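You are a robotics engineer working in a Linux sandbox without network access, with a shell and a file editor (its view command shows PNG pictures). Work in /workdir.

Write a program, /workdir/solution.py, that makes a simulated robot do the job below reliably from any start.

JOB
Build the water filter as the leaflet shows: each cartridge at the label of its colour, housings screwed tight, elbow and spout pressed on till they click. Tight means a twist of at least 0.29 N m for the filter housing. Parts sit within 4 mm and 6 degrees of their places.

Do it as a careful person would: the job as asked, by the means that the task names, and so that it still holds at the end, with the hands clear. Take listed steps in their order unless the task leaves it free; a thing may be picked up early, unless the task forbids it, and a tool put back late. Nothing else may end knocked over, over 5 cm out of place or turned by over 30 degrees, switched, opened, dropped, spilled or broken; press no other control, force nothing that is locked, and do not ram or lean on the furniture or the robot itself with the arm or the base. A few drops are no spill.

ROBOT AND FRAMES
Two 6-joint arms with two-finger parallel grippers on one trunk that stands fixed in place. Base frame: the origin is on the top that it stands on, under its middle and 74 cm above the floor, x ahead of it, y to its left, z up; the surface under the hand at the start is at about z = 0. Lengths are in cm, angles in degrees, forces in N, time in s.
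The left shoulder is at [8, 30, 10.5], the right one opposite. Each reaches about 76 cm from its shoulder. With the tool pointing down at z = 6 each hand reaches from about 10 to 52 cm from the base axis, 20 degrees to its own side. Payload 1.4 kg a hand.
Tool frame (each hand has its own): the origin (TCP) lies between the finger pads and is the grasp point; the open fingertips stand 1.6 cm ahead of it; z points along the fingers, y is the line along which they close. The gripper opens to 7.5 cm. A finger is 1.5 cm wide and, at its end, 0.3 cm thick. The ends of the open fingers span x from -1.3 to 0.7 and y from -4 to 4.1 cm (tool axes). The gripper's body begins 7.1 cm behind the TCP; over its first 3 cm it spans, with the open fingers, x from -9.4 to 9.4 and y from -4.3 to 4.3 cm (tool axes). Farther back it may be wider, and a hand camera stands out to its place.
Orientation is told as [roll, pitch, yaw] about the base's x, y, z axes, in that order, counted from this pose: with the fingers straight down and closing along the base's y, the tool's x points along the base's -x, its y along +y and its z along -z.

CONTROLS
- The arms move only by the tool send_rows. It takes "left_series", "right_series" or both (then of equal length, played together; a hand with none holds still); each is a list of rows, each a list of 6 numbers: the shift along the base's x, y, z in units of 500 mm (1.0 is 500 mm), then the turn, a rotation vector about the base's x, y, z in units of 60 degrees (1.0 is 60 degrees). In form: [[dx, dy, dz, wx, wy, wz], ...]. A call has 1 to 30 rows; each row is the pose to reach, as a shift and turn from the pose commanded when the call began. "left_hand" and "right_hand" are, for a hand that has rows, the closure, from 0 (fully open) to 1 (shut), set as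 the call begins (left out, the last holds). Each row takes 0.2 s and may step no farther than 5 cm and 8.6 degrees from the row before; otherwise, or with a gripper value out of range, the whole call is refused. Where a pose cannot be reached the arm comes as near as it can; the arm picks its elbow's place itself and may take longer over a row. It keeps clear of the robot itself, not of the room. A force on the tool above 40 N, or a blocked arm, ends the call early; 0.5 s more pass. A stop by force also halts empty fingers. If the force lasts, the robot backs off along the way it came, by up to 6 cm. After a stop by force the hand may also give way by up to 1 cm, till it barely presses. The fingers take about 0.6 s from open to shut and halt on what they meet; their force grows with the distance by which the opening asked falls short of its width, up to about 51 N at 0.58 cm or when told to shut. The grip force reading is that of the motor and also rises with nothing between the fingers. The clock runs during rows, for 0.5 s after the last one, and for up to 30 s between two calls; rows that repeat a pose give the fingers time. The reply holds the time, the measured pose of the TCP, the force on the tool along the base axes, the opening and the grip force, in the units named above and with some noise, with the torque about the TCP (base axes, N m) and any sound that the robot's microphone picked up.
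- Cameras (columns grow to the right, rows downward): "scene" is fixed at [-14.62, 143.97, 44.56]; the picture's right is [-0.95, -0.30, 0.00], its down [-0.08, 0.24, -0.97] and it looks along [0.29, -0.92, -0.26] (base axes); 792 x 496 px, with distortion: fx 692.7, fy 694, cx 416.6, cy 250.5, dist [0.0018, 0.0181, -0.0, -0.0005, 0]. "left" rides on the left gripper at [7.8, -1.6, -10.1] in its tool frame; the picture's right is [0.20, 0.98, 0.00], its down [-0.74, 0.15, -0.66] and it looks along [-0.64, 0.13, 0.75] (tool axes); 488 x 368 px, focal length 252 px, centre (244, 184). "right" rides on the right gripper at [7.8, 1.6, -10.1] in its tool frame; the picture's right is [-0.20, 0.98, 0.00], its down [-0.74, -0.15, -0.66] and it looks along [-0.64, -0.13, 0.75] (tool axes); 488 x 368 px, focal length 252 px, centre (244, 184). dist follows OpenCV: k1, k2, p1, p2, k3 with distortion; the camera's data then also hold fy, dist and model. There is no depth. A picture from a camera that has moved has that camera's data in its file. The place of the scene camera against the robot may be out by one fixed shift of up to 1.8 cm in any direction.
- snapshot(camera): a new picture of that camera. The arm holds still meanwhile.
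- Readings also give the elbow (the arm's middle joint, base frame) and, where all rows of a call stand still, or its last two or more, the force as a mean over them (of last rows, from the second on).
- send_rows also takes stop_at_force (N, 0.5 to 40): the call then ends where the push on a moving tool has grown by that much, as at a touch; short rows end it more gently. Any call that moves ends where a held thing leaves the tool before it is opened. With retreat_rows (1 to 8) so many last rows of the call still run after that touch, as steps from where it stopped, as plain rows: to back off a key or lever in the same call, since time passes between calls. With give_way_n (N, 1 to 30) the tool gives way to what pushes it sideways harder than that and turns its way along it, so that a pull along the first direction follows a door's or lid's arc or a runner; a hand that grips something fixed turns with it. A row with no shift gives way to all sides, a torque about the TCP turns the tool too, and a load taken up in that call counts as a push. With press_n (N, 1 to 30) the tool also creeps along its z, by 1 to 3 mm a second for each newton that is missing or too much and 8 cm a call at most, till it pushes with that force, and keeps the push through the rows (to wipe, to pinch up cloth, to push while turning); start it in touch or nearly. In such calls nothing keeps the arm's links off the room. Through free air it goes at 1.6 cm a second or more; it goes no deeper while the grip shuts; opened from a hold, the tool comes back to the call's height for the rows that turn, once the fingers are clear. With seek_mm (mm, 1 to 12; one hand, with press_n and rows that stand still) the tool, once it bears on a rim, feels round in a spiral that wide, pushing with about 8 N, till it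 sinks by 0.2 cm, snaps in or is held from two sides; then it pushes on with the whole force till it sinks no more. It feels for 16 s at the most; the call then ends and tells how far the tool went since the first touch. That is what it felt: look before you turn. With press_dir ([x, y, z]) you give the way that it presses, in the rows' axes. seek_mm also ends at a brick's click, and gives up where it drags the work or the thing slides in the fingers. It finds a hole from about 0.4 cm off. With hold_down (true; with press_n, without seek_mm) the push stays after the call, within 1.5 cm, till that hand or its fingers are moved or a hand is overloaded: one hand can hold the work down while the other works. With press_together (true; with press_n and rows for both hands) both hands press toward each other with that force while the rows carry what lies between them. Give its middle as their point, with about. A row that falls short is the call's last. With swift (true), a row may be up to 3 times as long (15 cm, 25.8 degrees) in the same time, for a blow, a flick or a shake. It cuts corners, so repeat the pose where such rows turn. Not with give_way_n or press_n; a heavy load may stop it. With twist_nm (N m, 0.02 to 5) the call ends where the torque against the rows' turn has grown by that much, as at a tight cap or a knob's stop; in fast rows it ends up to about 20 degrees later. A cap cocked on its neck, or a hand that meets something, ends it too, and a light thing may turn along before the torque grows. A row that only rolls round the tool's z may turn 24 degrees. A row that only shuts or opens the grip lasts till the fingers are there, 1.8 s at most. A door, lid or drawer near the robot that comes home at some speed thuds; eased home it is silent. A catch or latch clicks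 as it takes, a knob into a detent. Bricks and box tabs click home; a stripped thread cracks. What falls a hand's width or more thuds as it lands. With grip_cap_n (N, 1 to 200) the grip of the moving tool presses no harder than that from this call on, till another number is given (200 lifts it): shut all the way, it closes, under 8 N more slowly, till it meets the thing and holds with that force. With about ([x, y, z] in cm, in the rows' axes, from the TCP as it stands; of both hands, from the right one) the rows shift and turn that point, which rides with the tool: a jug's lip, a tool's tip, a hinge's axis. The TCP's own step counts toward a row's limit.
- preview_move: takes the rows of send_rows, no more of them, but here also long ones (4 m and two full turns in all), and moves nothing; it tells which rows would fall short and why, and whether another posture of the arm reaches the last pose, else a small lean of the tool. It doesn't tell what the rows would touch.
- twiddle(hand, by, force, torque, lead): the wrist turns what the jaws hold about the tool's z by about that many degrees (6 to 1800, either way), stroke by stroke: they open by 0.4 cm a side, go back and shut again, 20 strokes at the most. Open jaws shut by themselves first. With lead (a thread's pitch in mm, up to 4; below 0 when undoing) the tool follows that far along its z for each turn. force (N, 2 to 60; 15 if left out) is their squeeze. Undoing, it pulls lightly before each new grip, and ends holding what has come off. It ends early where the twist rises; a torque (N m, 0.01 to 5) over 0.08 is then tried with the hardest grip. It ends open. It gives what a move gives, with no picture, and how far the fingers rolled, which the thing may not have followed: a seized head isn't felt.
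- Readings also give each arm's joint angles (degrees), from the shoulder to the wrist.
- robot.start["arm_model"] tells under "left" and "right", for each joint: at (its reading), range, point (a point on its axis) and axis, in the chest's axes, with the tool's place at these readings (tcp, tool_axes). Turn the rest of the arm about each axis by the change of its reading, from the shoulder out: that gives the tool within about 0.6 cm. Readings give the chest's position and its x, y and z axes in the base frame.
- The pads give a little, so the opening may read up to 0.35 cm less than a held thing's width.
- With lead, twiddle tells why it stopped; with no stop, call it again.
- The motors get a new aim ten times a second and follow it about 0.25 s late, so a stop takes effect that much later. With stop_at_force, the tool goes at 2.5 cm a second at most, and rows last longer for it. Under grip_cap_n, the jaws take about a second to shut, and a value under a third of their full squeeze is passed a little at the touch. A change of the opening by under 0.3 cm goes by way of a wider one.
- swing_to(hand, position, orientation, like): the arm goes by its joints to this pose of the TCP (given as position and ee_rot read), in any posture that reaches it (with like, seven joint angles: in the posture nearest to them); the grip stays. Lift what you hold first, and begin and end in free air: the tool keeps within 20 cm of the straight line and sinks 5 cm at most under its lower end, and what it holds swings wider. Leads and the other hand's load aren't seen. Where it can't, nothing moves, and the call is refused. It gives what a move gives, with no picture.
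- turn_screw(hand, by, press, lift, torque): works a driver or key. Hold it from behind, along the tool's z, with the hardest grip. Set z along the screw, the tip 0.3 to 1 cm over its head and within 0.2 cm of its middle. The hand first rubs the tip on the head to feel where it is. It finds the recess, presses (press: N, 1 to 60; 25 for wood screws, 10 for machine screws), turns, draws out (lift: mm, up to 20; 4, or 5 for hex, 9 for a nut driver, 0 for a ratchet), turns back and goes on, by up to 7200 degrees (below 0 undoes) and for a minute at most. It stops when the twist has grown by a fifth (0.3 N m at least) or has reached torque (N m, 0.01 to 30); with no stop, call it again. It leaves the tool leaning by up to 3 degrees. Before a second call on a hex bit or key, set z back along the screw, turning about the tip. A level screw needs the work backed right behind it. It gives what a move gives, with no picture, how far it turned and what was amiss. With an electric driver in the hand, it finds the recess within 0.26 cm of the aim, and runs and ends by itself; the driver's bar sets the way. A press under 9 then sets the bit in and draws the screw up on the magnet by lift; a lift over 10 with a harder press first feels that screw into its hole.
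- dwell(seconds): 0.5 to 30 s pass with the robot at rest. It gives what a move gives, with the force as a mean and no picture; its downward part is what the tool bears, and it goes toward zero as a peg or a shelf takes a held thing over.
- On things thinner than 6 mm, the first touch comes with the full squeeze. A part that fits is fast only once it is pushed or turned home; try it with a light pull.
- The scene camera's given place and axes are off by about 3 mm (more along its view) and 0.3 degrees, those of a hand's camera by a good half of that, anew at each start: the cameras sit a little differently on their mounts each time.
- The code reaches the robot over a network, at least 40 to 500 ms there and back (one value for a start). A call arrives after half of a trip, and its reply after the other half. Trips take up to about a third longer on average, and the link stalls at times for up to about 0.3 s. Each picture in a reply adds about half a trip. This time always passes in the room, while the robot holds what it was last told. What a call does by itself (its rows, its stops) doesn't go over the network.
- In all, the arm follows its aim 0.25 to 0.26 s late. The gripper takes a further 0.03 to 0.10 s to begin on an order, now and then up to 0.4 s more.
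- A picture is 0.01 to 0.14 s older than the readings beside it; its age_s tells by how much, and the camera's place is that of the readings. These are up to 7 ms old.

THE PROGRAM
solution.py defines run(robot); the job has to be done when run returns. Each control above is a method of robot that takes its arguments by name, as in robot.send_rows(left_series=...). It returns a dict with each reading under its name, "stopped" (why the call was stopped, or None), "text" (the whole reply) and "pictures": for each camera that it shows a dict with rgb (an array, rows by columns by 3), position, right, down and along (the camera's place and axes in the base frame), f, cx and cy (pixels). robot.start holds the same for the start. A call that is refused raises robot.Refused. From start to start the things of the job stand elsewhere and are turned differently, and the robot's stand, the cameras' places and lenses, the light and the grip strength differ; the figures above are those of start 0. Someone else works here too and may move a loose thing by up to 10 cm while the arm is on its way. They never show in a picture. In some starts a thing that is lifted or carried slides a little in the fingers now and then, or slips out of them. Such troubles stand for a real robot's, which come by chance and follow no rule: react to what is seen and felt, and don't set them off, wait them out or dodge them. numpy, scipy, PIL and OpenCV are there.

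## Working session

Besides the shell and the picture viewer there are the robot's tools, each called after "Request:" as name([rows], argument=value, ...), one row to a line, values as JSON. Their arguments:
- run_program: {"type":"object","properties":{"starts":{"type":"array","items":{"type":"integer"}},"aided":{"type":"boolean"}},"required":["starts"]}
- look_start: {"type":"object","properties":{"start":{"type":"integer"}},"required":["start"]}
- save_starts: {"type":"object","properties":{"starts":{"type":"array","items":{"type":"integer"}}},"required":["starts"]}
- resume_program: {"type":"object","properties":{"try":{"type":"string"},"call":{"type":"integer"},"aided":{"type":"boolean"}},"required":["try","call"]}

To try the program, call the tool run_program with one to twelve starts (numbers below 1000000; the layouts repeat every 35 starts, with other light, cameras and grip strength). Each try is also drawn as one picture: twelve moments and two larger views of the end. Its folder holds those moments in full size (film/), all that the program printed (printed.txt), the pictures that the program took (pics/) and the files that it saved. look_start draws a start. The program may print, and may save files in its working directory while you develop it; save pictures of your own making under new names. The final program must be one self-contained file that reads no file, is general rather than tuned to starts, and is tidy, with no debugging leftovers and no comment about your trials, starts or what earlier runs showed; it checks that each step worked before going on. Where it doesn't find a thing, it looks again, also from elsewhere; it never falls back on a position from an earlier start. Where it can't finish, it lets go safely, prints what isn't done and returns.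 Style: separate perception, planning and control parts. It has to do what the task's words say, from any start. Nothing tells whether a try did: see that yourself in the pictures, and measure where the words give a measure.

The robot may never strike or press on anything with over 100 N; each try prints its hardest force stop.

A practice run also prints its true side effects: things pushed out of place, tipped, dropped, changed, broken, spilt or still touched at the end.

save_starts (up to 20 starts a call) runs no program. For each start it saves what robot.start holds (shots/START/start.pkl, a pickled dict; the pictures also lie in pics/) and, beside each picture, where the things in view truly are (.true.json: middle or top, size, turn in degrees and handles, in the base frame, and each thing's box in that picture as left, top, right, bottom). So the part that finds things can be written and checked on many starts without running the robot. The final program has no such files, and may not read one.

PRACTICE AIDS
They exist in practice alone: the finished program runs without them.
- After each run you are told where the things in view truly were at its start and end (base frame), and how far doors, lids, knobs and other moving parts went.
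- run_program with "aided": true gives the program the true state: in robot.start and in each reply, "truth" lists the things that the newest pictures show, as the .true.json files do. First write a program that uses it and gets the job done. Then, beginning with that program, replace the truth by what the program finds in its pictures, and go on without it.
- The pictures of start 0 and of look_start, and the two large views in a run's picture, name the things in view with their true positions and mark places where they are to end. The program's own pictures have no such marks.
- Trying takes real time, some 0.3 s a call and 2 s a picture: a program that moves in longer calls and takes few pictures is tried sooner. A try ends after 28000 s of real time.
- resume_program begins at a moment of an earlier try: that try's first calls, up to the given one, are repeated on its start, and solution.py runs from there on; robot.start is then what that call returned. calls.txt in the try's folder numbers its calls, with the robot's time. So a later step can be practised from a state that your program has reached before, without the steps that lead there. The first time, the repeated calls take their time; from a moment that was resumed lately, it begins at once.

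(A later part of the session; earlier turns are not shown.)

```bash
cd /workdir && cat src/j_task.py
```

```text
from i_control import *
# ======================================================================================
# The job
# ======================================================================================

SQUEEZE = {SEAL: 5, WASHER: 15, CAP: 20, HOUSING: 200, ELBOW: 200, SPOUT: 200, **dict.fromkeys(CARTRIDGES, 30)}
TWIST = 0.55  # N m as read: the 0.29 that count as tight, the joints' friction and a margin
MOST_SETBACKS, MOST_CATCHES = 25, 36


class Builder:
    def __init__(self, robot):
        chest, models = np.array(robot.start["chest position"]), robot.start["arm_model"]
        self.arms = [Arm(side, chest + [*models[side]["point"][0][:2], models[side]["point"][1][2]]) for side in SIDES]
        self.world = World(self.arms)
        self.planner = Planner(self.world)
        self.driver = Driver(robot, self.arms)
        self.parked_views = []
        self.move = None

    def build(self):
        """Work through the leaflet. After a setback, put things straight and go on from how they then stand."""
        world, setbacks = self.world, 0
        self.begin()
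        for _ in range(8 * len(world.steps)):
            if not world.open_steps():
                break
            try:
                self.free_hands()
                self.advance(world.open_steps())
            except Setback as setback:
                setbacks += 1
                if self.move:
                    self.planner.shun(self.move)
                print(f"Trying again: {setback}.")
                if setbacks > MOST_SETBACKS:
                    raise

    def advance(self, steps):
        world = self.world
        if world.lost_at is not None or {MANIFOLD, *(step.kind for step in steps)} & set(world.missing()):
            self.search()
            if steps != world.open_steps():
                return
        if any(step.part for step in steps):
            self.screw(next(step for step in steps if step.part))
            return
        self.move = world.manifold and self.planner.next_move(steps)
        if not self.move:
            self.search()
            raise Setback(f"no way is found to mount the {steps[0].kind.name}")
        view = self.pick(self.move)
        if self.move.step:
            self.mount(self.move, view)
        else:
            self.put_down(self.move, self.move.target)

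    # ---- Getting about ----

    def go(self, arm, joints, opening=None):
        way = self.planner.route(arm, joints, max(arm.opening, opening or 0))
        self.driver.travel(arm, way, opening, 0.8 if self.world.load(arm) else 1.0)

    def park(self, but=None):
        for arm in self.arms:
            if arm is not but and joint_distance(arm.joints, PARKED) > 5:
                self.go(arm, PARKED)

    def draw_back(self, arm, distance):
        """Back out along the fingers, as far as the arm can."""
        way = arm.reach(arm.pose @ shift(-Z * np.linspace(0.1, distance, 10)[:, None]))
        self.driver.travel(arm, arm.within(way[:max(1, leading(arm.slack(way) > -6))], 1.2), pace=0.5)

    def grips(self, arm, kind, grasp):
        return max(grasp.width * kind.squeezed - 0.7, 0.3) < arm.opening < grasp.width + 0.6

    def free_hands(self):
        """Put back what a hand still holds, and get an empty hand clear of what it has reached for."""
        move = self.move
        if not move:
            return
        arm, thing = move.arm, move.thing
        if thing.host is arm and self.grips(arm, thing.kind, move.grasp) and not self.driver.load_slipped():
            move.returns += 1
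            if move.returns < 3:
                self.put_down(move, move.source)
                return
            if move.returns == 3:
                self.driver.press(arm, shift(-Z * thing.pose[2, 3]) @ arm.pose, 8)
        if thing.host is arm:
            self.world.lose(thing)
        self.move = None
        self.driver.stay(arm, move.grasp.opening)
        self.draw_back(arm, move.grasp.standoff)

    def finish(self):
        """Leave the hands empty and clear, and tell what isn't done."""
        for action in 4 * [self.free_hands] + [self.park]:
            try:
                action()
            except Setback as setback:
                print(f"While getting clear: {setback}.")
        undone = [f"{step.kind.name} at {step.place}" for step in self.world.steps if not step.done]
        print(f"Not done: {', '.join(undone)}." if undone else "The filter is built.")

    # ---- Looking ----

    def view(self, arm=None):
        return self.world.view(self.driver.picture(arm.side if arm else "scene"), arm)

    def nearest_arms(self, point):
        return sorted(self.arms, key=lambda arm: norm(arm.base - point))

    def tour(self, arms, count, focus=None, earlier=()):
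        views, blinkers = [], [view for view in self.parked_views if view.arm in arms]
        for arm, stops in self.planner.lookouts(blinkers, count, focus, earlier).items():
            self.park(but=arm)
            for joints in stops:
                self.go(arm, joints, 0.3)
                views.append(self.view(arm))
        return views

    def begin(self):
        """Find the board, the arms' errors and all things."""
        world = self.world
        world.board = find_board(self.view())
        for arm in self.arms:
            calibrate_mount(View(self.driver.picture(arm.side), arm))
            self.go(arm, PARKED)
            self.driver.stay(arm, 0.3)
        for arm in (None, None, *self.arms):
            world.board = world.board or find_board(self.view(arm))
        if not world.board:
            raise Setback("the drying board isn't seen")
        self.parked_views = [self.view(arm) for arm in self.arms]
        views = self.tour(self.arms, 7)
        calibrate_on_board(world, views)
        world.casts = colour_casts(world, views)
        take_stock(world, views)
        self.search(views)
        world.as_laid_out = False

    def search(self, views=()):
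        """Look for what is missing: round the place where it was lost, then everywhere."""
        world, focus, views = self.world, self.world.lost_at, list(views)
        rounds = [(self.arms, 4, None), (self.arms, 4, None)]
        if focus is not None:
            near, far = self.nearest_arms(focus)
            rounds = [([near], 3, focus), ([far], 3, focus)] + rounds
        for arms, count, centre in rounds:
            if views and not world.missing():
                break
            if world.glimpsed_at is not None:
                views += self.tour([self.nearest_arms(world.glimpsed_at)[0]], 2, world.glimpsed_at)
                take_stock(world, views)
            if not views or world.missing():
                views += self.tour(arms, count, centre, views)
                take_stock(world, views)
        world.uncharted, world.lost_at, world.glimpsed_at = [], None, None

    # ---- Taking and putting ----

    def pick(self, move):
        """Take a thing and lift it. Gives the view of it in the fingers."""
        thing, arm, grasp, driver = move.thing, move.arm, move.grasp, self.driver
        hold = inverse(thing.pose) @ move.source
        self.park(but=arm)
        self.go(arm, self.planner.lead_in(arm, move.source @ grasp.pose, grasp), grasp.opening)
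        for backs in ([grasp.standoff - 0.7], [0.7, 0.0]):
            if not sight(self.world, self.view(arm), thing):
                self.world.lose(thing)
                raise Setback(f"the {thing.kind.name} isn't where it was")
            if norm(place_of(thing.pose @ hold - move.source)) > 1.5:
                raise Setback(f"the {thing.kind.name} has moved")
            for back in backs:
                tolerance = 0.12 + 0.25 * back
                if driver.settle(arm, thing.pose @ hold @ grasp.pose @ shift(-Z * back), tolerance) > tolerance + 0.5:
                    raise Setback(f"the hand doesn't get to the {thing.kind.name}")
        move.source = thing.pose @ hold
        driver.grip(arm, SQUEEZE[thing.kind])
        self.check_grip(move)
        seat = inverse(arm.pose) @ move.source
        if grasp.flat:
            seat = swing(seat[:3, 0], grasp.pose[0, :3]) @ seat
        thing.host, thing.seat = arm, shift(-Y * place_of(seat @ grasp.pose)) @ seat
        lift = max(move.step.entry + 1 - self.off_seat(move)[2], 0.5) if self.over_seat(move) else LIFT
        driver.glide(arm, shift(Z * lift) @ arm.pose, pace=0.3)
        return self.look_at_load(move)

    def off_seat(self, move):
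        """Where a part is, counted from its seat."""
        return place_of(inverse(self.world.manifold.pose @ move.step.seat) @ move.thing.pose)

    def over_seat(self, move):
        return move.step is not None and norm(self.off_seat(move)[:2]) < 3

    def check_grip(self, move):
        if not self.grips(move.arm, move.thing.kind, move.grasp):
            raise Setback(f"the {move.thing.kind.name} isn't in the fingers")

    def look_at_load(self, move):
        self.check_grip(move)
        view = self.view(move.arm)
        sight_held(self.world, view, move.thing)
        return view

    def let_go(self, move):
        """Open the fingers and back out. Gives the view of the thing that was left."""
        self.driver.stay(move.arm, move.grasp.opening)
        pose = move.thing.pose
        move.thing.rest_on(self.world.landmark(move.thing.kind, pose), pose)
        self.draw_back(move.arm, move.grasp.standoff)
        self.move = None
        return self.view(move.arm)

    def put_down(self, move, pose):
        thing, arm = move.thing, move.arm
        self.go(arm, arm.within(arm.reach(shift(Z * LIFT) @ pose @ inverse(thing.seat))))
        self.look_at_load(move)
        self.driver.press(arm, shift(-Z * 0.1) @ pose @ inverse(thing.seat))
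        if not sight(self.world, self.let_go(move), thing):
            self.world.lose(thing)

    def mount(self, move, view):
        """Bring the part in the fingers into its seat, let go, and see that it sits there."""
        thing, arm, step, world, driver = move.thing, move.arm, move.step, self.world, self.driver
        seat = inverse(world.manifold.pose) @ move.target
        seat[:3, 3] = place_of(step.seat)

        def tool_at(height, aside=(0, 0)):
            return world.manifold.pose @ shift([*aside, height]) @ seat @ inverse(thing.seat)

        def look():
            return sight_assembly(world, self.look_at_load(move))

        def hover():
            tools = [tool_at(step.entry + above) for above in HOVERS]
            return next((tool for tool in tools if arm.slack(arm.reach(tool)) > -1), tools[-1])

        def approach():
            for share in (0.32, 0.6):
                self.go(arm, self.planner.vantage(view, hover(), share))
                if look():
                    break
            else:
                world.lost_at = world.manifold.middle
                raise Setback("the manifold isn't where it was")
            if norm(place_of(hover() - arm.pose)) > 2:
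                self.go(arm, driver.line(arm, hover())[-1])
                look()

        def line_up():
            if not (thing.kind in RINGS and self.over_seat(move)):
                approach()
            for above in (0.9, 0.35):
                driver.settle(arm, tool_at(step.entry + above), 0.15, place_of(thing.seat))
                look()

        driver.sounds.clear()
        catches = []
        for tried in range(MOST_CATCHES):
            if tried % 9 == 0:
                line_up()
            sight_line = place_of(arm.pose @ arm.mount - thing.pose) @ world.manifold.pose[:3, :3]
            aside = next_aim(thing.kind, sight_line, catches)
            caught_at = self.slide_on(move, tool_at, aside)
            if caught_at is None:
                break
            catches.append((aside, caught_at - Z * step.entry))
        else:
            raise Setback(f"the {thing.kind.name} doesn't go on")
        inspect(world, self.let_go(move), thing, step)
        if not step.part:
            raise Setback(f"the {thing.kind.name} doesn't sit right")

    def slide_on(self, move, tool_at, aside):
        """Lower the part till it is home. If it catches, lift it clear again and tell where it caught."""
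        thing, arm, step, driver = move.thing, move.arm, move.step, self.driver
        ring = thing.kind in RINGS

        def press_to(level, limit=15):
            driver.press(arm, tool_at(level, aside), limit)
            self.check_grip(move)

        def height():
            return self.off_seat(move)[2]

        def stays_level():
            seen = sight_held(self.world, self.view(arm), thing)
            return seen and angle_between(axis_of(thing.pose), axis_of(self.world.manifold.pose)) < 10

        def sinks_to(level):
            """Friction may keep the arm short, so a part that isn't clearly caught gets a second push."""
            for aim, highest in ((level, np.inf), (level - 0.45, level + 0.72 + ring)):
                if level + 0.33 < height() < highest:
                    press_to(aim)
                    if ring and not stays_level():
                        return False
            return height() < level + 0.42

        def clicks():
            for depth in (0.8, 1.6, 2.6, 3.6, 4.6):
                if not driver.heard("snap", "click"):
                    press_to(-depth, 25)
            step.clicked = driver.heard("snap", "click")
            driver.relax(arm)
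            return step.clicked

        if any(aside):
            driver.settle(arm, tool_at(step.entry + 0.3, aside), 0.13, place_of(thing.seat), 2)
        press_to(step.entry - 0.3)
        caught_at = self.off_seat(move)
        if sinks_to(step.entry - 0.9) and sinks_to(1.2):
            driver.press(arm, tool_at(move.grasp.drop or -0.25, aside))
            if sinks_to(move.grasp.drop) if thing.kind.round else height() < 0.75 and clicks():
                return None
        caught_at[2] = height()
        driver.glide(arm, shift(Z * max(0.6, step.entry + 0.6 + 0.5 * ring - caught_at[2])) @ arm.pose, pace=0.3)
        self.look_at_load(move)
        return caught_at

    # ---- Screwing ----

    def screw(self, step):
        """Turn a housing that stands on its thread, stroke by stroke, till it is tight."""
        housing, driver = step.part, self.driver
        arm, grasp, first, last, door = self.planner.strokes(housing)
        wide, turned, alarm = grasp.width + 1.3, 0.0, 0.27

        def tool_at(angle):
            return housing.pose @ turn(Z, angle) @ grasp.pose

        def angle_now():
            middle = (first + last) / 2
            return middle + heading((grasp.pose @ inverse(tool_at(middle)) @ arm.pose @ inverse(grasp.pose))[:, 0])

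        def arc(angles):
            return arm.reach(housing.pose @ turn(Z, angles) @ inverse(housing.pose) @ arm.pose)

        def tightens():
            """Twist harder by steps. The last ones also press down, so that the manifold doesn't turn along."""
            for sinking in (0, 0, 0.3, 0.3, 0.3, 0.3, 0.3):
                driver.wind(arm, arm.reach(shift(-Z * sinking) @ arm.tool(arc([-1, -2, -2, -2]))))
                twist = driver.torque(arm) @ axis_of(housing.pose)
                if twist > TWIST:
                    break
            driver.relax(arm)
            return twist > TWIST

        self.park(but=arm)
        self.go(arm, arm.reach(tool_at(door) @ shift(-4 * Z)), wide)
        inspect(self.world, self.view(arm), housing, step)
        if not step.part:
            raise Setback("the housing doesn't stand on its thread")
        self.move = Move(housing, arm, grasp, housing.pose, housing.pose, 0.0)
        driver.glide(arm, tool_at(door))
        while not step.tight:
            if turned > 8 * 360:
                raise Setback("the housing doesn't get tight")
            driver.travel(arm, arm.reach(tool_at(np.linspace(angle_now(), first, 20))))
            driver.settle(arm, tool_at(first), 0.25)
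            driver.grip(arm, SQUEEZE[HOUSING])
            self.check_grip(self.move)
            share = np.linspace(0, 1, int((first - last) / (7 if turned < 600 else 4.5)) + 2)[1:]
            sinking = shift(-Z * (np.minimum(3 * share, 0.4) + share * THREAD_PITCH * (first - last) / 360)[:, None])
            if driver.wind(arm, arm.reach(sinking @ arm.tool(arc(share * (last - first)))), twist_nm=alarm):
                step.tight = tightens()
                alarm = min(alarm + 0.05, 0.4)
            turned += first - angle_now()
            housing.seat[2, 3] = max(TIGHT_FOOT, housing.seat[2, 3] - THREAD_PITCH * (first - angle_now()) / 360)
            driver.relax(arm, wide)
        driver.travel(arm, arm.reach(tool_at(np.linspace(angle_now(), door, 20))))
        self.draw_back(arm, 4)
        self.move = None
        if not sight_assembly(self.world, self.view(arm)):
            self.world.lost_at = self.world.manifold.middle


def run(robot):
    builder = Builder(robot)
    try:
        builder.build()
    except Exception as trouble:
        print(f"Giving up: {trouble}.")
    builder.finish()
```

```bash
cd /workdir && cat src/g2_find.py src/g_track.py
```

```text
from g_track import *
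# ======================================================================================
# Perception 6: finding things anywhere on the table
# ======================================================================================


def colour_maps(world, view):
    """How much each pixel looks like each colour, judged against the board under the same light."""
    logs = np.log(view.rgb + 10)
    ground = view.project(carry(world.board.pose, grid(range(-30, 31, 2), range(-56, 57, 2), [0])))
    light = logs.mean(2)
    light -= np.median(np.append(pick(light, ground[view.shows(ground)]), np.median(light)))
    red, _, blue = np.moveaxis(logs - logs[..., 1:2] - world.casts[view.arm], 2, 0)
    grey = ramp(np.maximum(np.abs(red), np.abs(blue + 0.01)), 0.16, 0.08)
    return {"white": ramp(light, 0.12, 0.3) * grey, "black": ramp(light, -0.35, -0.7) * grey,
            "cream": ramp(light, 0.0, 0.25) * ramp(blue, -0.27, -0.2),
            "orange": ramp(blue, -0.5, -0.7), "green": ramp(red, -0.15, -0.35) * ramp(blue, -0.1, -0.25),
            "red": ramp(red + blue, 0.15, 0.4), "blue": np.sqrt(ramp(blue - red, 0.04, 0.4)),
            "shiny": ramp(cv2.morphologyEx(light, cv2.MORPH_GRADIENT, np.ones((3, 3))), 0.06, 0.2) * grey}


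MARKINGS = {  # points of each thing that show a colour
    MANIFOLD: {"white": grid(np.linspace(-15, 15, 8), (-2, 4), [0]), "orange": grid((6, 8.4, 10.8), [-4], [0]),
               "black": grid((-2.5, 0, 2.5), [-4], [0])},
    HOUSING: {"blue": lathe([(2.6, 0.7), (2.6, 9.8)], count=10)},
    **{kind: {kind.name.split()[0]: lathe([(1.2, 1.8), (1.2, 4), (1.2, 6.2)], count=6)} for kind in CARTRIDGES},
    CAP: {"green": circle(1.8, 1.0, count=10)}, WASHER: {"red": circle(1.0, 0.25, count=8)},
    SEAL: {"black": circle(2.65, 0.25, count=16)}, SPOUT: {"shiny": lathe([(1.6, 0.4), (0.9, 3.1)], count=8)},
    ELBOW: {"white": grid((0, -1.2), [0], [2.35])}}


def stances(kind):
    """The ways in which a thing may rest on even ground with its middle over the origin: standing, and lying."""
    if kind is MANIFOLD:
        return [shift(Z * MANIFOLD_DEPTH) @ turn(Z, np.arange(0, 360, 5))]
    if kind in RINGS:
        return [shift([0 * Z, (REST_TOP - BOARD_TOP) * Z])]
    laid = turn(Z, np.arange(0, 180, 15)) @ shift(Z * kind.radius) @ turn(Y, 90) @ shift(-Z * kind.height / 2)
    return [turn(Z, np.arange(0, 360, 10) if kind is ELBOW else [0])] + [laid] * kind.may_lie


def falls(kind):
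    """The ways in which a part may come to rest after a fall, with its markings over the origin."""
    tilts = [20, 40] + [65, 90] * (kind not in RINGS) + [115] * (kind is HOUSING)
    poses = turn(Z, np.arange(0, 360, 30))[:, None] @ turn(Y, tilts)
    poses = np.vstack([*poses, turn(Y, [0, 180] if kind in (CAP, HOUSING) else [0])])
    if not kind.round:
        poses = np.vstack(turn(Z, np.arange(0, 360, 15))[:, None] @ turn(X if kind is ELBOW else Y, [0, -95, 95]))
    shape = [solid.cloud() for solid in kind.solids] + [circle(kind.radius, 0)]
    offsets = carry(poses, np.vstack(list(MARKINGS[kind].values()))).mean(1)
    offsets[:, 2] = carry(poses, np.vstack(shape))[..., 2].min(1)
    return shift(-offsets) @ poses


class Space:
    """The space over the table as small cubes, and the colours that some views show in them."""
    SIZE = 0.5

    def __init__(self, world, views):
        self.world, self.views = world, views
        self.maps = [{name: np.uint8(255 * image) for name, image in colour_maps(world, view).items()}
                     for view in views]
        x, y, _ = place_of(world.board.pose)
        self.ground = np.stack(np.meshgrid(np.arange(-4, x + 38, self.SIZE), np.arange(y - 60, y + 62, self.SIZE), 0.0,
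                                           indexing="ij"), -1)[:, :, 0]
        self.ground[..., 2] = np.minimum(world.floor(self.ground), BOARD_TOP)
        self.free = np.min([solid.distance(self.ground + 2 * Z) for solid in world.fixtures()], 0) > 0.5
        self.levels = np.arange(0.25, 13, self.SIZE)
        self.shape = (len(self.levels), *self.free.shape)
        self.sight = [self.sighted(view) for view in views]

    def sighted(self, view):
        """The running numbers of the cubes that a view shows from near enough, and those of their pixels."""
        numbers = np.zeros(self.shape, np.int32)
        for layer, level in zip(numbers, self.levels):
            cubes = self.ground + Z * level
            pixels = view.project(cubes)
            seen = view.shows(pixels) & (norm(cubes - view.eye) < 65)
            layer[:] = np.where(seen, np.round(pixels) @ [1, view.size[0]], -1)
        seen = np.flatnonzero(numbers >= 0).astype(np.int32)
        return seen, numbers.ravel()[seen]

    def votes(self, colour, masks):
        """For each cube, the share of the views in which it has this colour."""
        total, count = np.zeros((2, np.prod(self.shape)), np.float32)
        for maps, mask, (cubes, pixels) in zip(self.maps, masks, self.sight):
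            image = np.float32(maps[colour]) / 255
            patches = cv2.dilate(image, np.ones((3, 3))) - 0.8 * cv2.blur(image, (91, 91))
            total[cubes] += (np.maximum(patches, 0) * (1 - mask)).ravel()[pixels]
            count[cubes] += (1 - mask).ravel()[pixels]
        return (total / (count + 0.7)).reshape(self.shape)

    def colouring(self, thing):
        """The share of a thing's markings that show their colours."""
        shares = [0.0]
        for view, maps in zip(self.views, self.maps):
            for colour, points in MARKINGS[thing.kind].items() if showing([view], thing) else []:
                pixels = view.project(carry(thing.pose, points))
                shares += list(pick(maps[colour], pixels[view.shows(pixels, self.world.hidden(view, thing))]) / 255)
        return np.mean(shares)

    def candidates(self, kind, count, fallen):
        """The poses at which a thing's markings find most of their colours, with that share."""
        world, ground = self.world, self.ground.copy()
        known = [world.easel] + [thing for thing in world.things if kind is not MANIFOLD]
        clouds = {thing: [solid.cloud() for solid in thing.solids()] for thing in known}
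        if fallen:
            ground[world.over_manifold(ground), 2] = world.manifold.pose[2, 3]
            if kind not in (CARTRIDGES[0], ELBOW):
                clouds[world.manifold] = [carry(world.manifold.pose, label) for label in LABELS]
        masks = [view.cover(itertools.chain(*clouds.values()), 2) for view in self.views]
        votes = {colour: self.votes(colour, masks) / len(MARKINGS[kind]) for colour in MARKINGS[kind]}
        taken = [norm((ground - thing.middle)[..., :2]) < thing.kind.radius for thing in world.loose()]
        free, found = self.free & ~np.any(taken, 0), []
        for poses in shift([0 * Z, BOSS_TOP * Z])[:, None] @ falls(kind) if fallen else stances(kind):
            merit = np.zeros((len(poses), *self.shape[1:]), np.float32)
            for colour, points in MARKINGS[kind].items():
                for own, offsets in zip(merit, np.round(carry(poses, points) / self.SIZE - 0.5 * Z).astype(int)):
                    for x, y, z in offsets:
                        own += np.roll(votes[colour][np.clip(z, 0, self.shape[0] - 1)], (-x, -y), (0, 1)) / len(points)
            best, merit = merit.argmax(0), merit.max(0) * free
            for _ in range(count):
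                at = np.unravel_index(merit.argmax(), merit.shape)
                found.append((merit[at], shift(ground[at]) @ poses[best[at]]))
                merit[norm((ground - ground[at])[..., :2]) < min(kind.radius + 1.5, 5)] = 0
        return found


def showing(views, thing):
    """The views that show a thing from near enough."""
    corners = np.vstack([solid.cloud() for solid in thing.solids()])
    return [view for view in views
            if norm(thing.middle - view.eye) < 60 and view.shows(view.project(corners)).mean() > 0.2]


def standings(world, kind, pose):
    """What a thing seen at about this pose may truly be: turned round, or leaning on the board's edge."""
    middle = carry(pose, [Z * kind.height / 2])[0]
    yaws = {ELBOW: range(0, 360, 30), SPOUT: range(0, 360, 15), HOUSING: (0, 180) if lying(pose) else [0]}
    rests = [pose] if kind is MANIFOLD or lying(pose) else world.rests(kind, pose, 1.5)
    for rest, yaw in itertools.product(rests, yaws.get(kind, [0])):
        start = rest if kind is SPOUT else shift((middle - carry(rest, [Z * kind.height / 2])[0]) * [1, 1, 0]) @ rest
        yield about(middle, turn(Z, yaw)) @ start if lying(pose) else start @ turn(Z, yaw)


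def examine(world, views, kind, pose, fallen):
    """The best fit of a thing whose markings show at about this pose."""
    thing = Thing(kind, world.landmark(kind, pose))
    views = showing(views, thing)
    masks = [world.hidden(view, thing) for view in views]
    guesses = standings(world, kind, pose)
    if fallen:
        guesses = falls(kind)
        guesses = shift(place_of(pose - guesses[norm(turn_of(guesses @ inverse(pose))).argmin()])) @ guesses
    starts, fits = [], []
    for guess in guesses:
        trials = around(guess, 1.5, 11)
        merit = sum((rank_poses(view, kind.contours, guess, trials, mask) for view, mask in zip(views, masks)),
                    np.zeros(len(trials)))
        starts.append((merit.max(), trials[merit.argmax()]))
    for _, start in sorted(starts, key=lambda pair: -pair[0])[:12]:
        for reaches in ((6, 4), (3, 2)):
            mark = adrift(kind, start) if fallen else world.landmark(kind, start)
            fit = fit_body(views, kind.contours, mark.expected, mark.stiffness, masks, start, reaches)
            start = fit.pose
        fits.append(fit)
    return max(fits, key=lambda fit: fit.count * fit.support)


def find_easel(world, views):
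    """The leaflet's stand, which is behind the board."""
    easel = Thing(EASEL, world.board, shift([19, 0, 0]))
    trials = shift(grid(np.arange(-3, 3.1, 0.4), np.arange(-12, 12.1, 0.4), [0])) @ easel.pose
    merit = sum(rank_poses(view, EASEL.contours, easel.pose, trials, whole=True) for view in views)
    easel.rest_on(world.board, trials[merit.argmax()])
    fit = fit_body(views, EASEL.contours, easel.pose, tether(easel.pose, [1, 1, 0.1, 0.3, 0.3, 2]))
    easel.rest_on(world.board, fit.pose)
    return easel


def is_gone(world, views, thing):
    views, stiffness = showing(views, thing), leash(thing.kind, thing.pose, [0.3, 0.3, 0.15, 1, 1, 2])
    masks = [world.hidden(view, thing) for view in views]
    fit = fit_body(views, thing.kind.contours, thing.pose, stiffness, masks, reaches=(5, 3, 2))
    return fit.support < 0.25 * thing.kind.clarity and fit.extent > 40


def follow_manifold(world, views):
    """Find the manifold again if it has been pushed or turned a little."""
    manifold = world.manifold
    trials = np.vstack([around(manifold.pose @ turn(Z, yaw), 3.5) for yaw in range(-20, 21, 2)])
    stiffness = tether(manifold.pose, [0.5, 0.5, 0.15, 1, 1, 2])
    fit = refit(world, showing(views, manifold), manifold, manifold.pose, stiffness, trials)
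    ends = np.array([X * INLET, X * OUTLET])
    if convincing(fit, MANIFOLD) and norm(carry(fit.pose, ends) - carry(manifold.pose, ends)).max() > 0.5:
        manifold.rest_on(world.landmark(MANIFOLD, fit.pose), fit.pose)


def take_stock(world, views):
    """Check what is known against some views, and find in them what is missing."""
    world.easel = world.easel or find_easel(world, views)
    world.glimpsed_at = None
    space = Space(world, views)
    if world.manifold:
        follow_manifold(world, views)
    if not world.manifold or is_gone(world, views, world.manifold):
        mounted = [thing for thing in world.things if thing.host is world.manifold]
        world.things = [thing for thing in world.things if thing not in mounted and thing is not world.manifold]
        found = discover(world, space, MANIFOLD)
        if not found:
            world.things += mounted
            return
        world.manifold = found[0]
        for thing in mounted:
            thing.host = world.manifold
        world.things += mounted
    world.things = [thing for thing in world.things if thing is world.manifold or not is_gone(world, views, thing)]
    for step in world.steps:
        if step.part and step.part not in world.things:
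            step.part, step.tight, step.clicked = None, False, False
    for step in world.open_steps():
        if step.kind in world.missing() and not step.part and world.lost_at is not None:
            thing = Thing(step.kind, world.manifold, step.seat.copy())
            fit = fit_at_seat(world, showing(views, thing), thing, step)
            colouring = space.colouring(Thing(step.kind, adrift(step.kind, fit.pose)))
            if fit.support > 0.55 * step.kind.clarity and fit.count > 15 and colouring > 0.3:
                enter(world, thing, step, fit.pose)
                world.things.append(thing)
    for least in (0.3, 0.13):
        for kind in MARKINGS:
            discover(world, space, kind, least)
        chart(world, views, [world.manifold] + world.loose())
        if not world.missing():
            break
        space = Space(world, views)


def discover(world, space, kind, least=0.13):
    """Add the missing things of a kind whose colours and outline, taken together, show at least so well."""
    wanted, rated = world.missing().count(kind), []
    if not wanted:
        return []
    cases = [False] if world.as_laid_out or kind is MANIFOLD else [False, True]
    candidates = [(*pair, fallen) for fallen in cases for pair in space.candidates(kind, wanted + 3, fallen)]
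    for colouring, pose, fallen in sorted(candidates, key=lambda candidate: -candidate[0]):
        if sum(rating > 0.8 * colouring for rating, _ in rated) >= wanted or colouring < least:
            break
        fit = examine(world, space.views, kind, pose, fallen)
        thing = Thing(kind, world.landmark(kind, fit.pose))
        rating = colouring * (1.25 * fit.support / kind.clarity - 0.25)
        twins = [pair for pair in rated if norm(pair[1].middle - thing.middle) < 1.7 * kind.radius]
        if kind in RINGS and abs(fit.pose[2, 2]) < 0.7:
            continue
        if fit.witnesses < 2 or fit.support < (0.6 if fallen else 0.48) * kind.clarity:
            if fit.witnesses and rating > least and world.glimpsed_at is None:
                world.glimpsed_at = thing.middle
        elif rating > max([least] + [other for other, _ in twins]):
            rated = [pair for pair in rated if pair not in twins] + [(rating, thing)]
    found = [thing for _, thing in sorted(rated, key=lambda pair: -pair[0])[:wanted]]
    world.things += found
    return found
from f_detect import *
# ======================================================================================
# Perception 5: following known things from picture to picture
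# ======================================================================================


def convincing(fit, kind):
    enough = 10 if kind is not MANIFOLD else 25 if fit.support > 0.8 else 60
    return fit.support > 0.5 * kind.clarity and fit.count > enough


def refit(world, views, thing, pose, stiffness, candidates=()):
    """Fit a thing near a pose; if that fits badly, also from the best-looking of some other poses."""
    def better(new, old):
        return new if new.count > 1.1 * old.count and new.support > old.support + 0.06 else old

    kind, held = thing.kind, isinstance(thing.host, Arm)
    contours = kind.held_contours(thing.host.opening) if held else kind.contours
    masks = [world.hidden(view, thing) for view in views]
    fit = fit_body(views, contours, pose, stiffness, masks)
    fit = better(fit_body(views, contours, pose, stiffness, masks, reaches=(14, 10, 7, 4, 3, 2)), fit)
    if fit.traces and fit.support < 0.7 * kind.clarity and len(candidates):
        merit = sum(rank_poses(view, contours, pose, candidates, mask) for view, mask in zip(views, masks))
        for candidate in candidates[np.argsort(-merit)[:3]]:
            other = fit_body(views, contours, candidate, stiffness, masks)
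            if other.support > max(fit.support + 0.12, 0.65 * kind.clarity * (held and not kind.round)):
                fit = better(other, fit)
    return fit


def around(pose, distance, count=15):
    steps = np.linspace(-distance, distance, count)
    return shift(grid(steps, steps, [0])) @ pose


def sight(world, view, thing):
    """Look for a resting thing near its known place. If it is seen, its pose becomes the one that this view tells."""
    mark = thing.host
    view.refresh()
    doubt = mark.covariance + inverse(leash(thing.kind, mark.pose, [0.25, 0.25, 0.12, 0.3, 0.3, 0.5]))
    fit = refit(world, [view], thing, mark.pose, inverse(doubt), around(mark.pose, 1.5))
    if not convincing(fit, thing.kind):
        return None
    step = step_of(inverse(mark.pose) @ fit.pose)
    if step @ inverse(doubt) @ step > 5:
        mark = world.landmark(thing.kind, fit.pose)
    in_camera = inverse(view.pose) @ fit.pose
    world.atlas.note(mark, view, fit)
    world.atlas.adjust()
    view.refresh()
    thing.rest_on(mark, view.pose @ in_camera)
    return fit


def sight_assembly(world, view):
    """Look for the manifold or, where it doesn't show, for the parts that stand on it. Tells whether it was seen."""
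    manifold = world.manifold
    if sight(world, view, manifold):
        return True
    fit = fit_body([view], MANIFOLD.contours, manifold.pose, 10 * np.eye(6), [world.hidden(view, manifold)])
    if fit.extent > 30 and fit.support < 0.4:
        return False
    weight, pull = np.eye(3) / 0.2 ** 2, np.zeros(3)
    for thing in world.things:
        if thing.host is manifold and thing.middle[2] > manifold.middle[2] + 2:
            fit = refit(world, [view], thing, thing.pose, leash(thing.kind, thing.pose, [0.3, 0.3, 0.2, 1, 1, 1]))
            if convincing(fit, thing.kind):
                axes = fit.pose[:3, :3]
                own = inverse(axes @ inverse(fit.information[:3, :3] + np.eye(3)) @ axes.T + np.eye(3) * 0.06 ** 2)
                weight, pull = weight + own, pull + own @ place_of(fit.pose - thing.pose)
    manifold.rest_on(manifold.host, shift(np.linalg.solve(weight, pull)) @ manifold.pose)
    return pull.any()


def sight_held(world, view, thing):
    """Find how a thing sits in the fingers. Tells whether it sits as is now known, as far as the view can tell."""
    ring, across = thing.kind in RINGS, unit(np.cross(Y, axis_of(thing.seat)))
    grip = frame(across, np.cross(axis_of(thing.seat), across), axis_of(thing.seat), [0, 0, 0])
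    stiffness = leash(thing.kind, inverse(grip) @ thing.seat, thing.kind.play)
    view.refresh()
    view = copy.copy(view)
    view.blocked = view.cover(view.arm.gripper(before_load=True), 2)
    whole, shown = (trace(view, thing.kind.contours, thing.pose, mask) for mask in (None, world.hidden(view, thing)))
    if shown.weights.sum() < min(0.92 * whole.weights.sum(), 20 if ring else 60):
        return True
    leans = [(-15, 0, 15), range(-40, 41, 5)] if ring else [[0], range(-24, 25, 4)]
    slides = nudge(grid(np.linspace(-1, 1, 9), [0], np.linspace(-0.5, 1.5, 9), *leans, [0]))
    fit = refit(world, [view], thing, thing.pose, stiffness, view.arm.pose @ slides @ thing.seat)
    if convincing(fit, thing.kind):
        thing.rest_on(view.arm, fit.pose)
    return convincing(fit, thing.kind)


def sits_in(world, pose, step):
    """Whether a part at this pose is in the step's seat."""
    off = inverse(world.manifold.pose @ step.seat) @ pose
    straight = angle_between(axis_of(off), Z) < 6 if step.kind.round else norm(turn_of(off)) < 7.5
    low = -1.2 < off[2, 3] < (0.27 if step.kind is SEAL else 0.4)
    return norm(off[:2, 3]) < 0.5 and low and straight and (step.clicked or step.kind.round)


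def ways_to_catch(step):
    """The poses, counted from its seat, in which a part may hang on what it should slide over: level, or cocked."""
    round_about, poses = turn(Z, np.arange(0, 360, 45)), [[shift(Z * step.entry)]]
    for aside, below, tilt in [(0, 0.27, 18)] + [(0.25, 0.19, 26), (0.55, 0.04, 38)] * (step.kind is SEAL):
        cocked = shift(Z * step.entry + (X * aside - Z * below) * step.kind.radius) @ turn(Y, tilt)
        poses.append(round_about @ cocked @ inverse(round_about))
    return np.vstack(poses)


def blackness(world, views, seal):
    """The share of a seal on the manifold that shows black against the white face."""
    marks = []
    for view in views:
        hidden = world.hidden(view, seal)
        ring = view.project(carry(seal.pose, circle(2.65, 0.25)))
        face = view.project(carry(world.manifold.pose, circle(3.3, 0, place_of(seal.seat))))
        ring, face = (pick(view.rgb, pixels[view.shows(pixels, hidden)]).mean(1) for pixels in (ring, face))
        marks += list(ring < 0.4 * np.percentile(face, 70)) if len(face) else []
    return sum(marks) / max(len(marks), 1)


def fit_at_seat(world, views, thing, step):
    """Fit a part to its place on the manifold and, if that fits badly, to the ways in which it may hang there."""
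    def vetted(fit):
        """A bare boss has an outline like a seal's, but isn't black."""
        thing.rest_on(world.manifold, fit.pose)
        share = ramp(blackness(world, views, thing), 0.3, 0.65) if thing.kind is SEAL else 1
        return replace(fit, support=share * fit.support, count=share * fit.count)

    expected, stiffness = thing.seat, leash(thing.kind, thing.pose, [0.15, 0.15, 0.2, 2, 2, 2.5])
    fits = [vetted(refit(world, views, thing, thing.pose, stiffness))]
    for thing.seat in expected @ ways_to_catch(step) if fits[0].support < 0.75 * thing.kind.clarity else []:
        masks = [world.hidden(view, thing) for view in views]
        fit = vetted(fit_body(views, thing.kind.contours, thing.pose, stiffness / 4, masks))
        if fit.support > max(fits[0].support + 0.1, 0.7 * thing.kind.clarity) and fit.count > fits[0].count:
            fits.append(fit)
    thing.seat = expected
    return max(fits, key=lambda fit: fit.support)


def enter(world, thing, step, pose):
    """Keep a part that is seen at its seat as the step's part or, if it hangs, as a loose one."""
    if sits_in(world, pose, step):
        step.part = thing
    else:
        thing.rest_on(adrift(thing.kind, pose), pose)


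def inspect(world, view, thing, step):
    """See whether a part sits in its seat. It then rests on the manifold; if not, it is loose, or lost."""
    step.part = None
    if thing.host is not world.manifold:
        thing.host, thing.seat = world.manifold, step.seat.copy()
    sight_assembly(world, view)
    fit = fit_at_seat(world, [view], thing, step)
    if convincing(fit, thing.kind):
        enter(world, thing, step, fit.pose)
    else:
        world.lose(thing)


def chart(world, views, things):
    """Add what the views show of these resting things to the atlas."""
    marks = [thing.host for thing in things]
    earlier = [sighting for sighting in world.atlas.sightings
               if sighting.landmark not in marks or all(sighting.joints is not view.joints for view in views)]
    for reaches in ((6, 4, 3), (3, 2)):
        world.atlas.sightings = list(earlier)
        for view, thing in itertools.product(views, things):
            mark = thing.host
            if norm(thing.middle - view.eye) > 55 or view.depth(thing.middle) < 5:
                continue
            if thing.kind is not MANIFOLD and not view.shows(view.project(thing.middle)):
                continue
            doubt = mark.covariance + inverse(leash(thing.kind, mark.pose, [0.3, 0.3, 0.2, 0.5, 0.5, 0.5]))
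            fit = fit_body([view], thing.kind.contours, mark.pose, inverse(doubt), [world.hidden(view, thing)],
                           reaches=reaches)
            if convincing(fit, thing.kind):
                world.atlas.note(mark, view, fit)
        world.atlas.adjust((8, 4, 2, 2))
        for view in views:
            view.refresh()
    for thing in things:
        thing.seat = np.eye(4)
```

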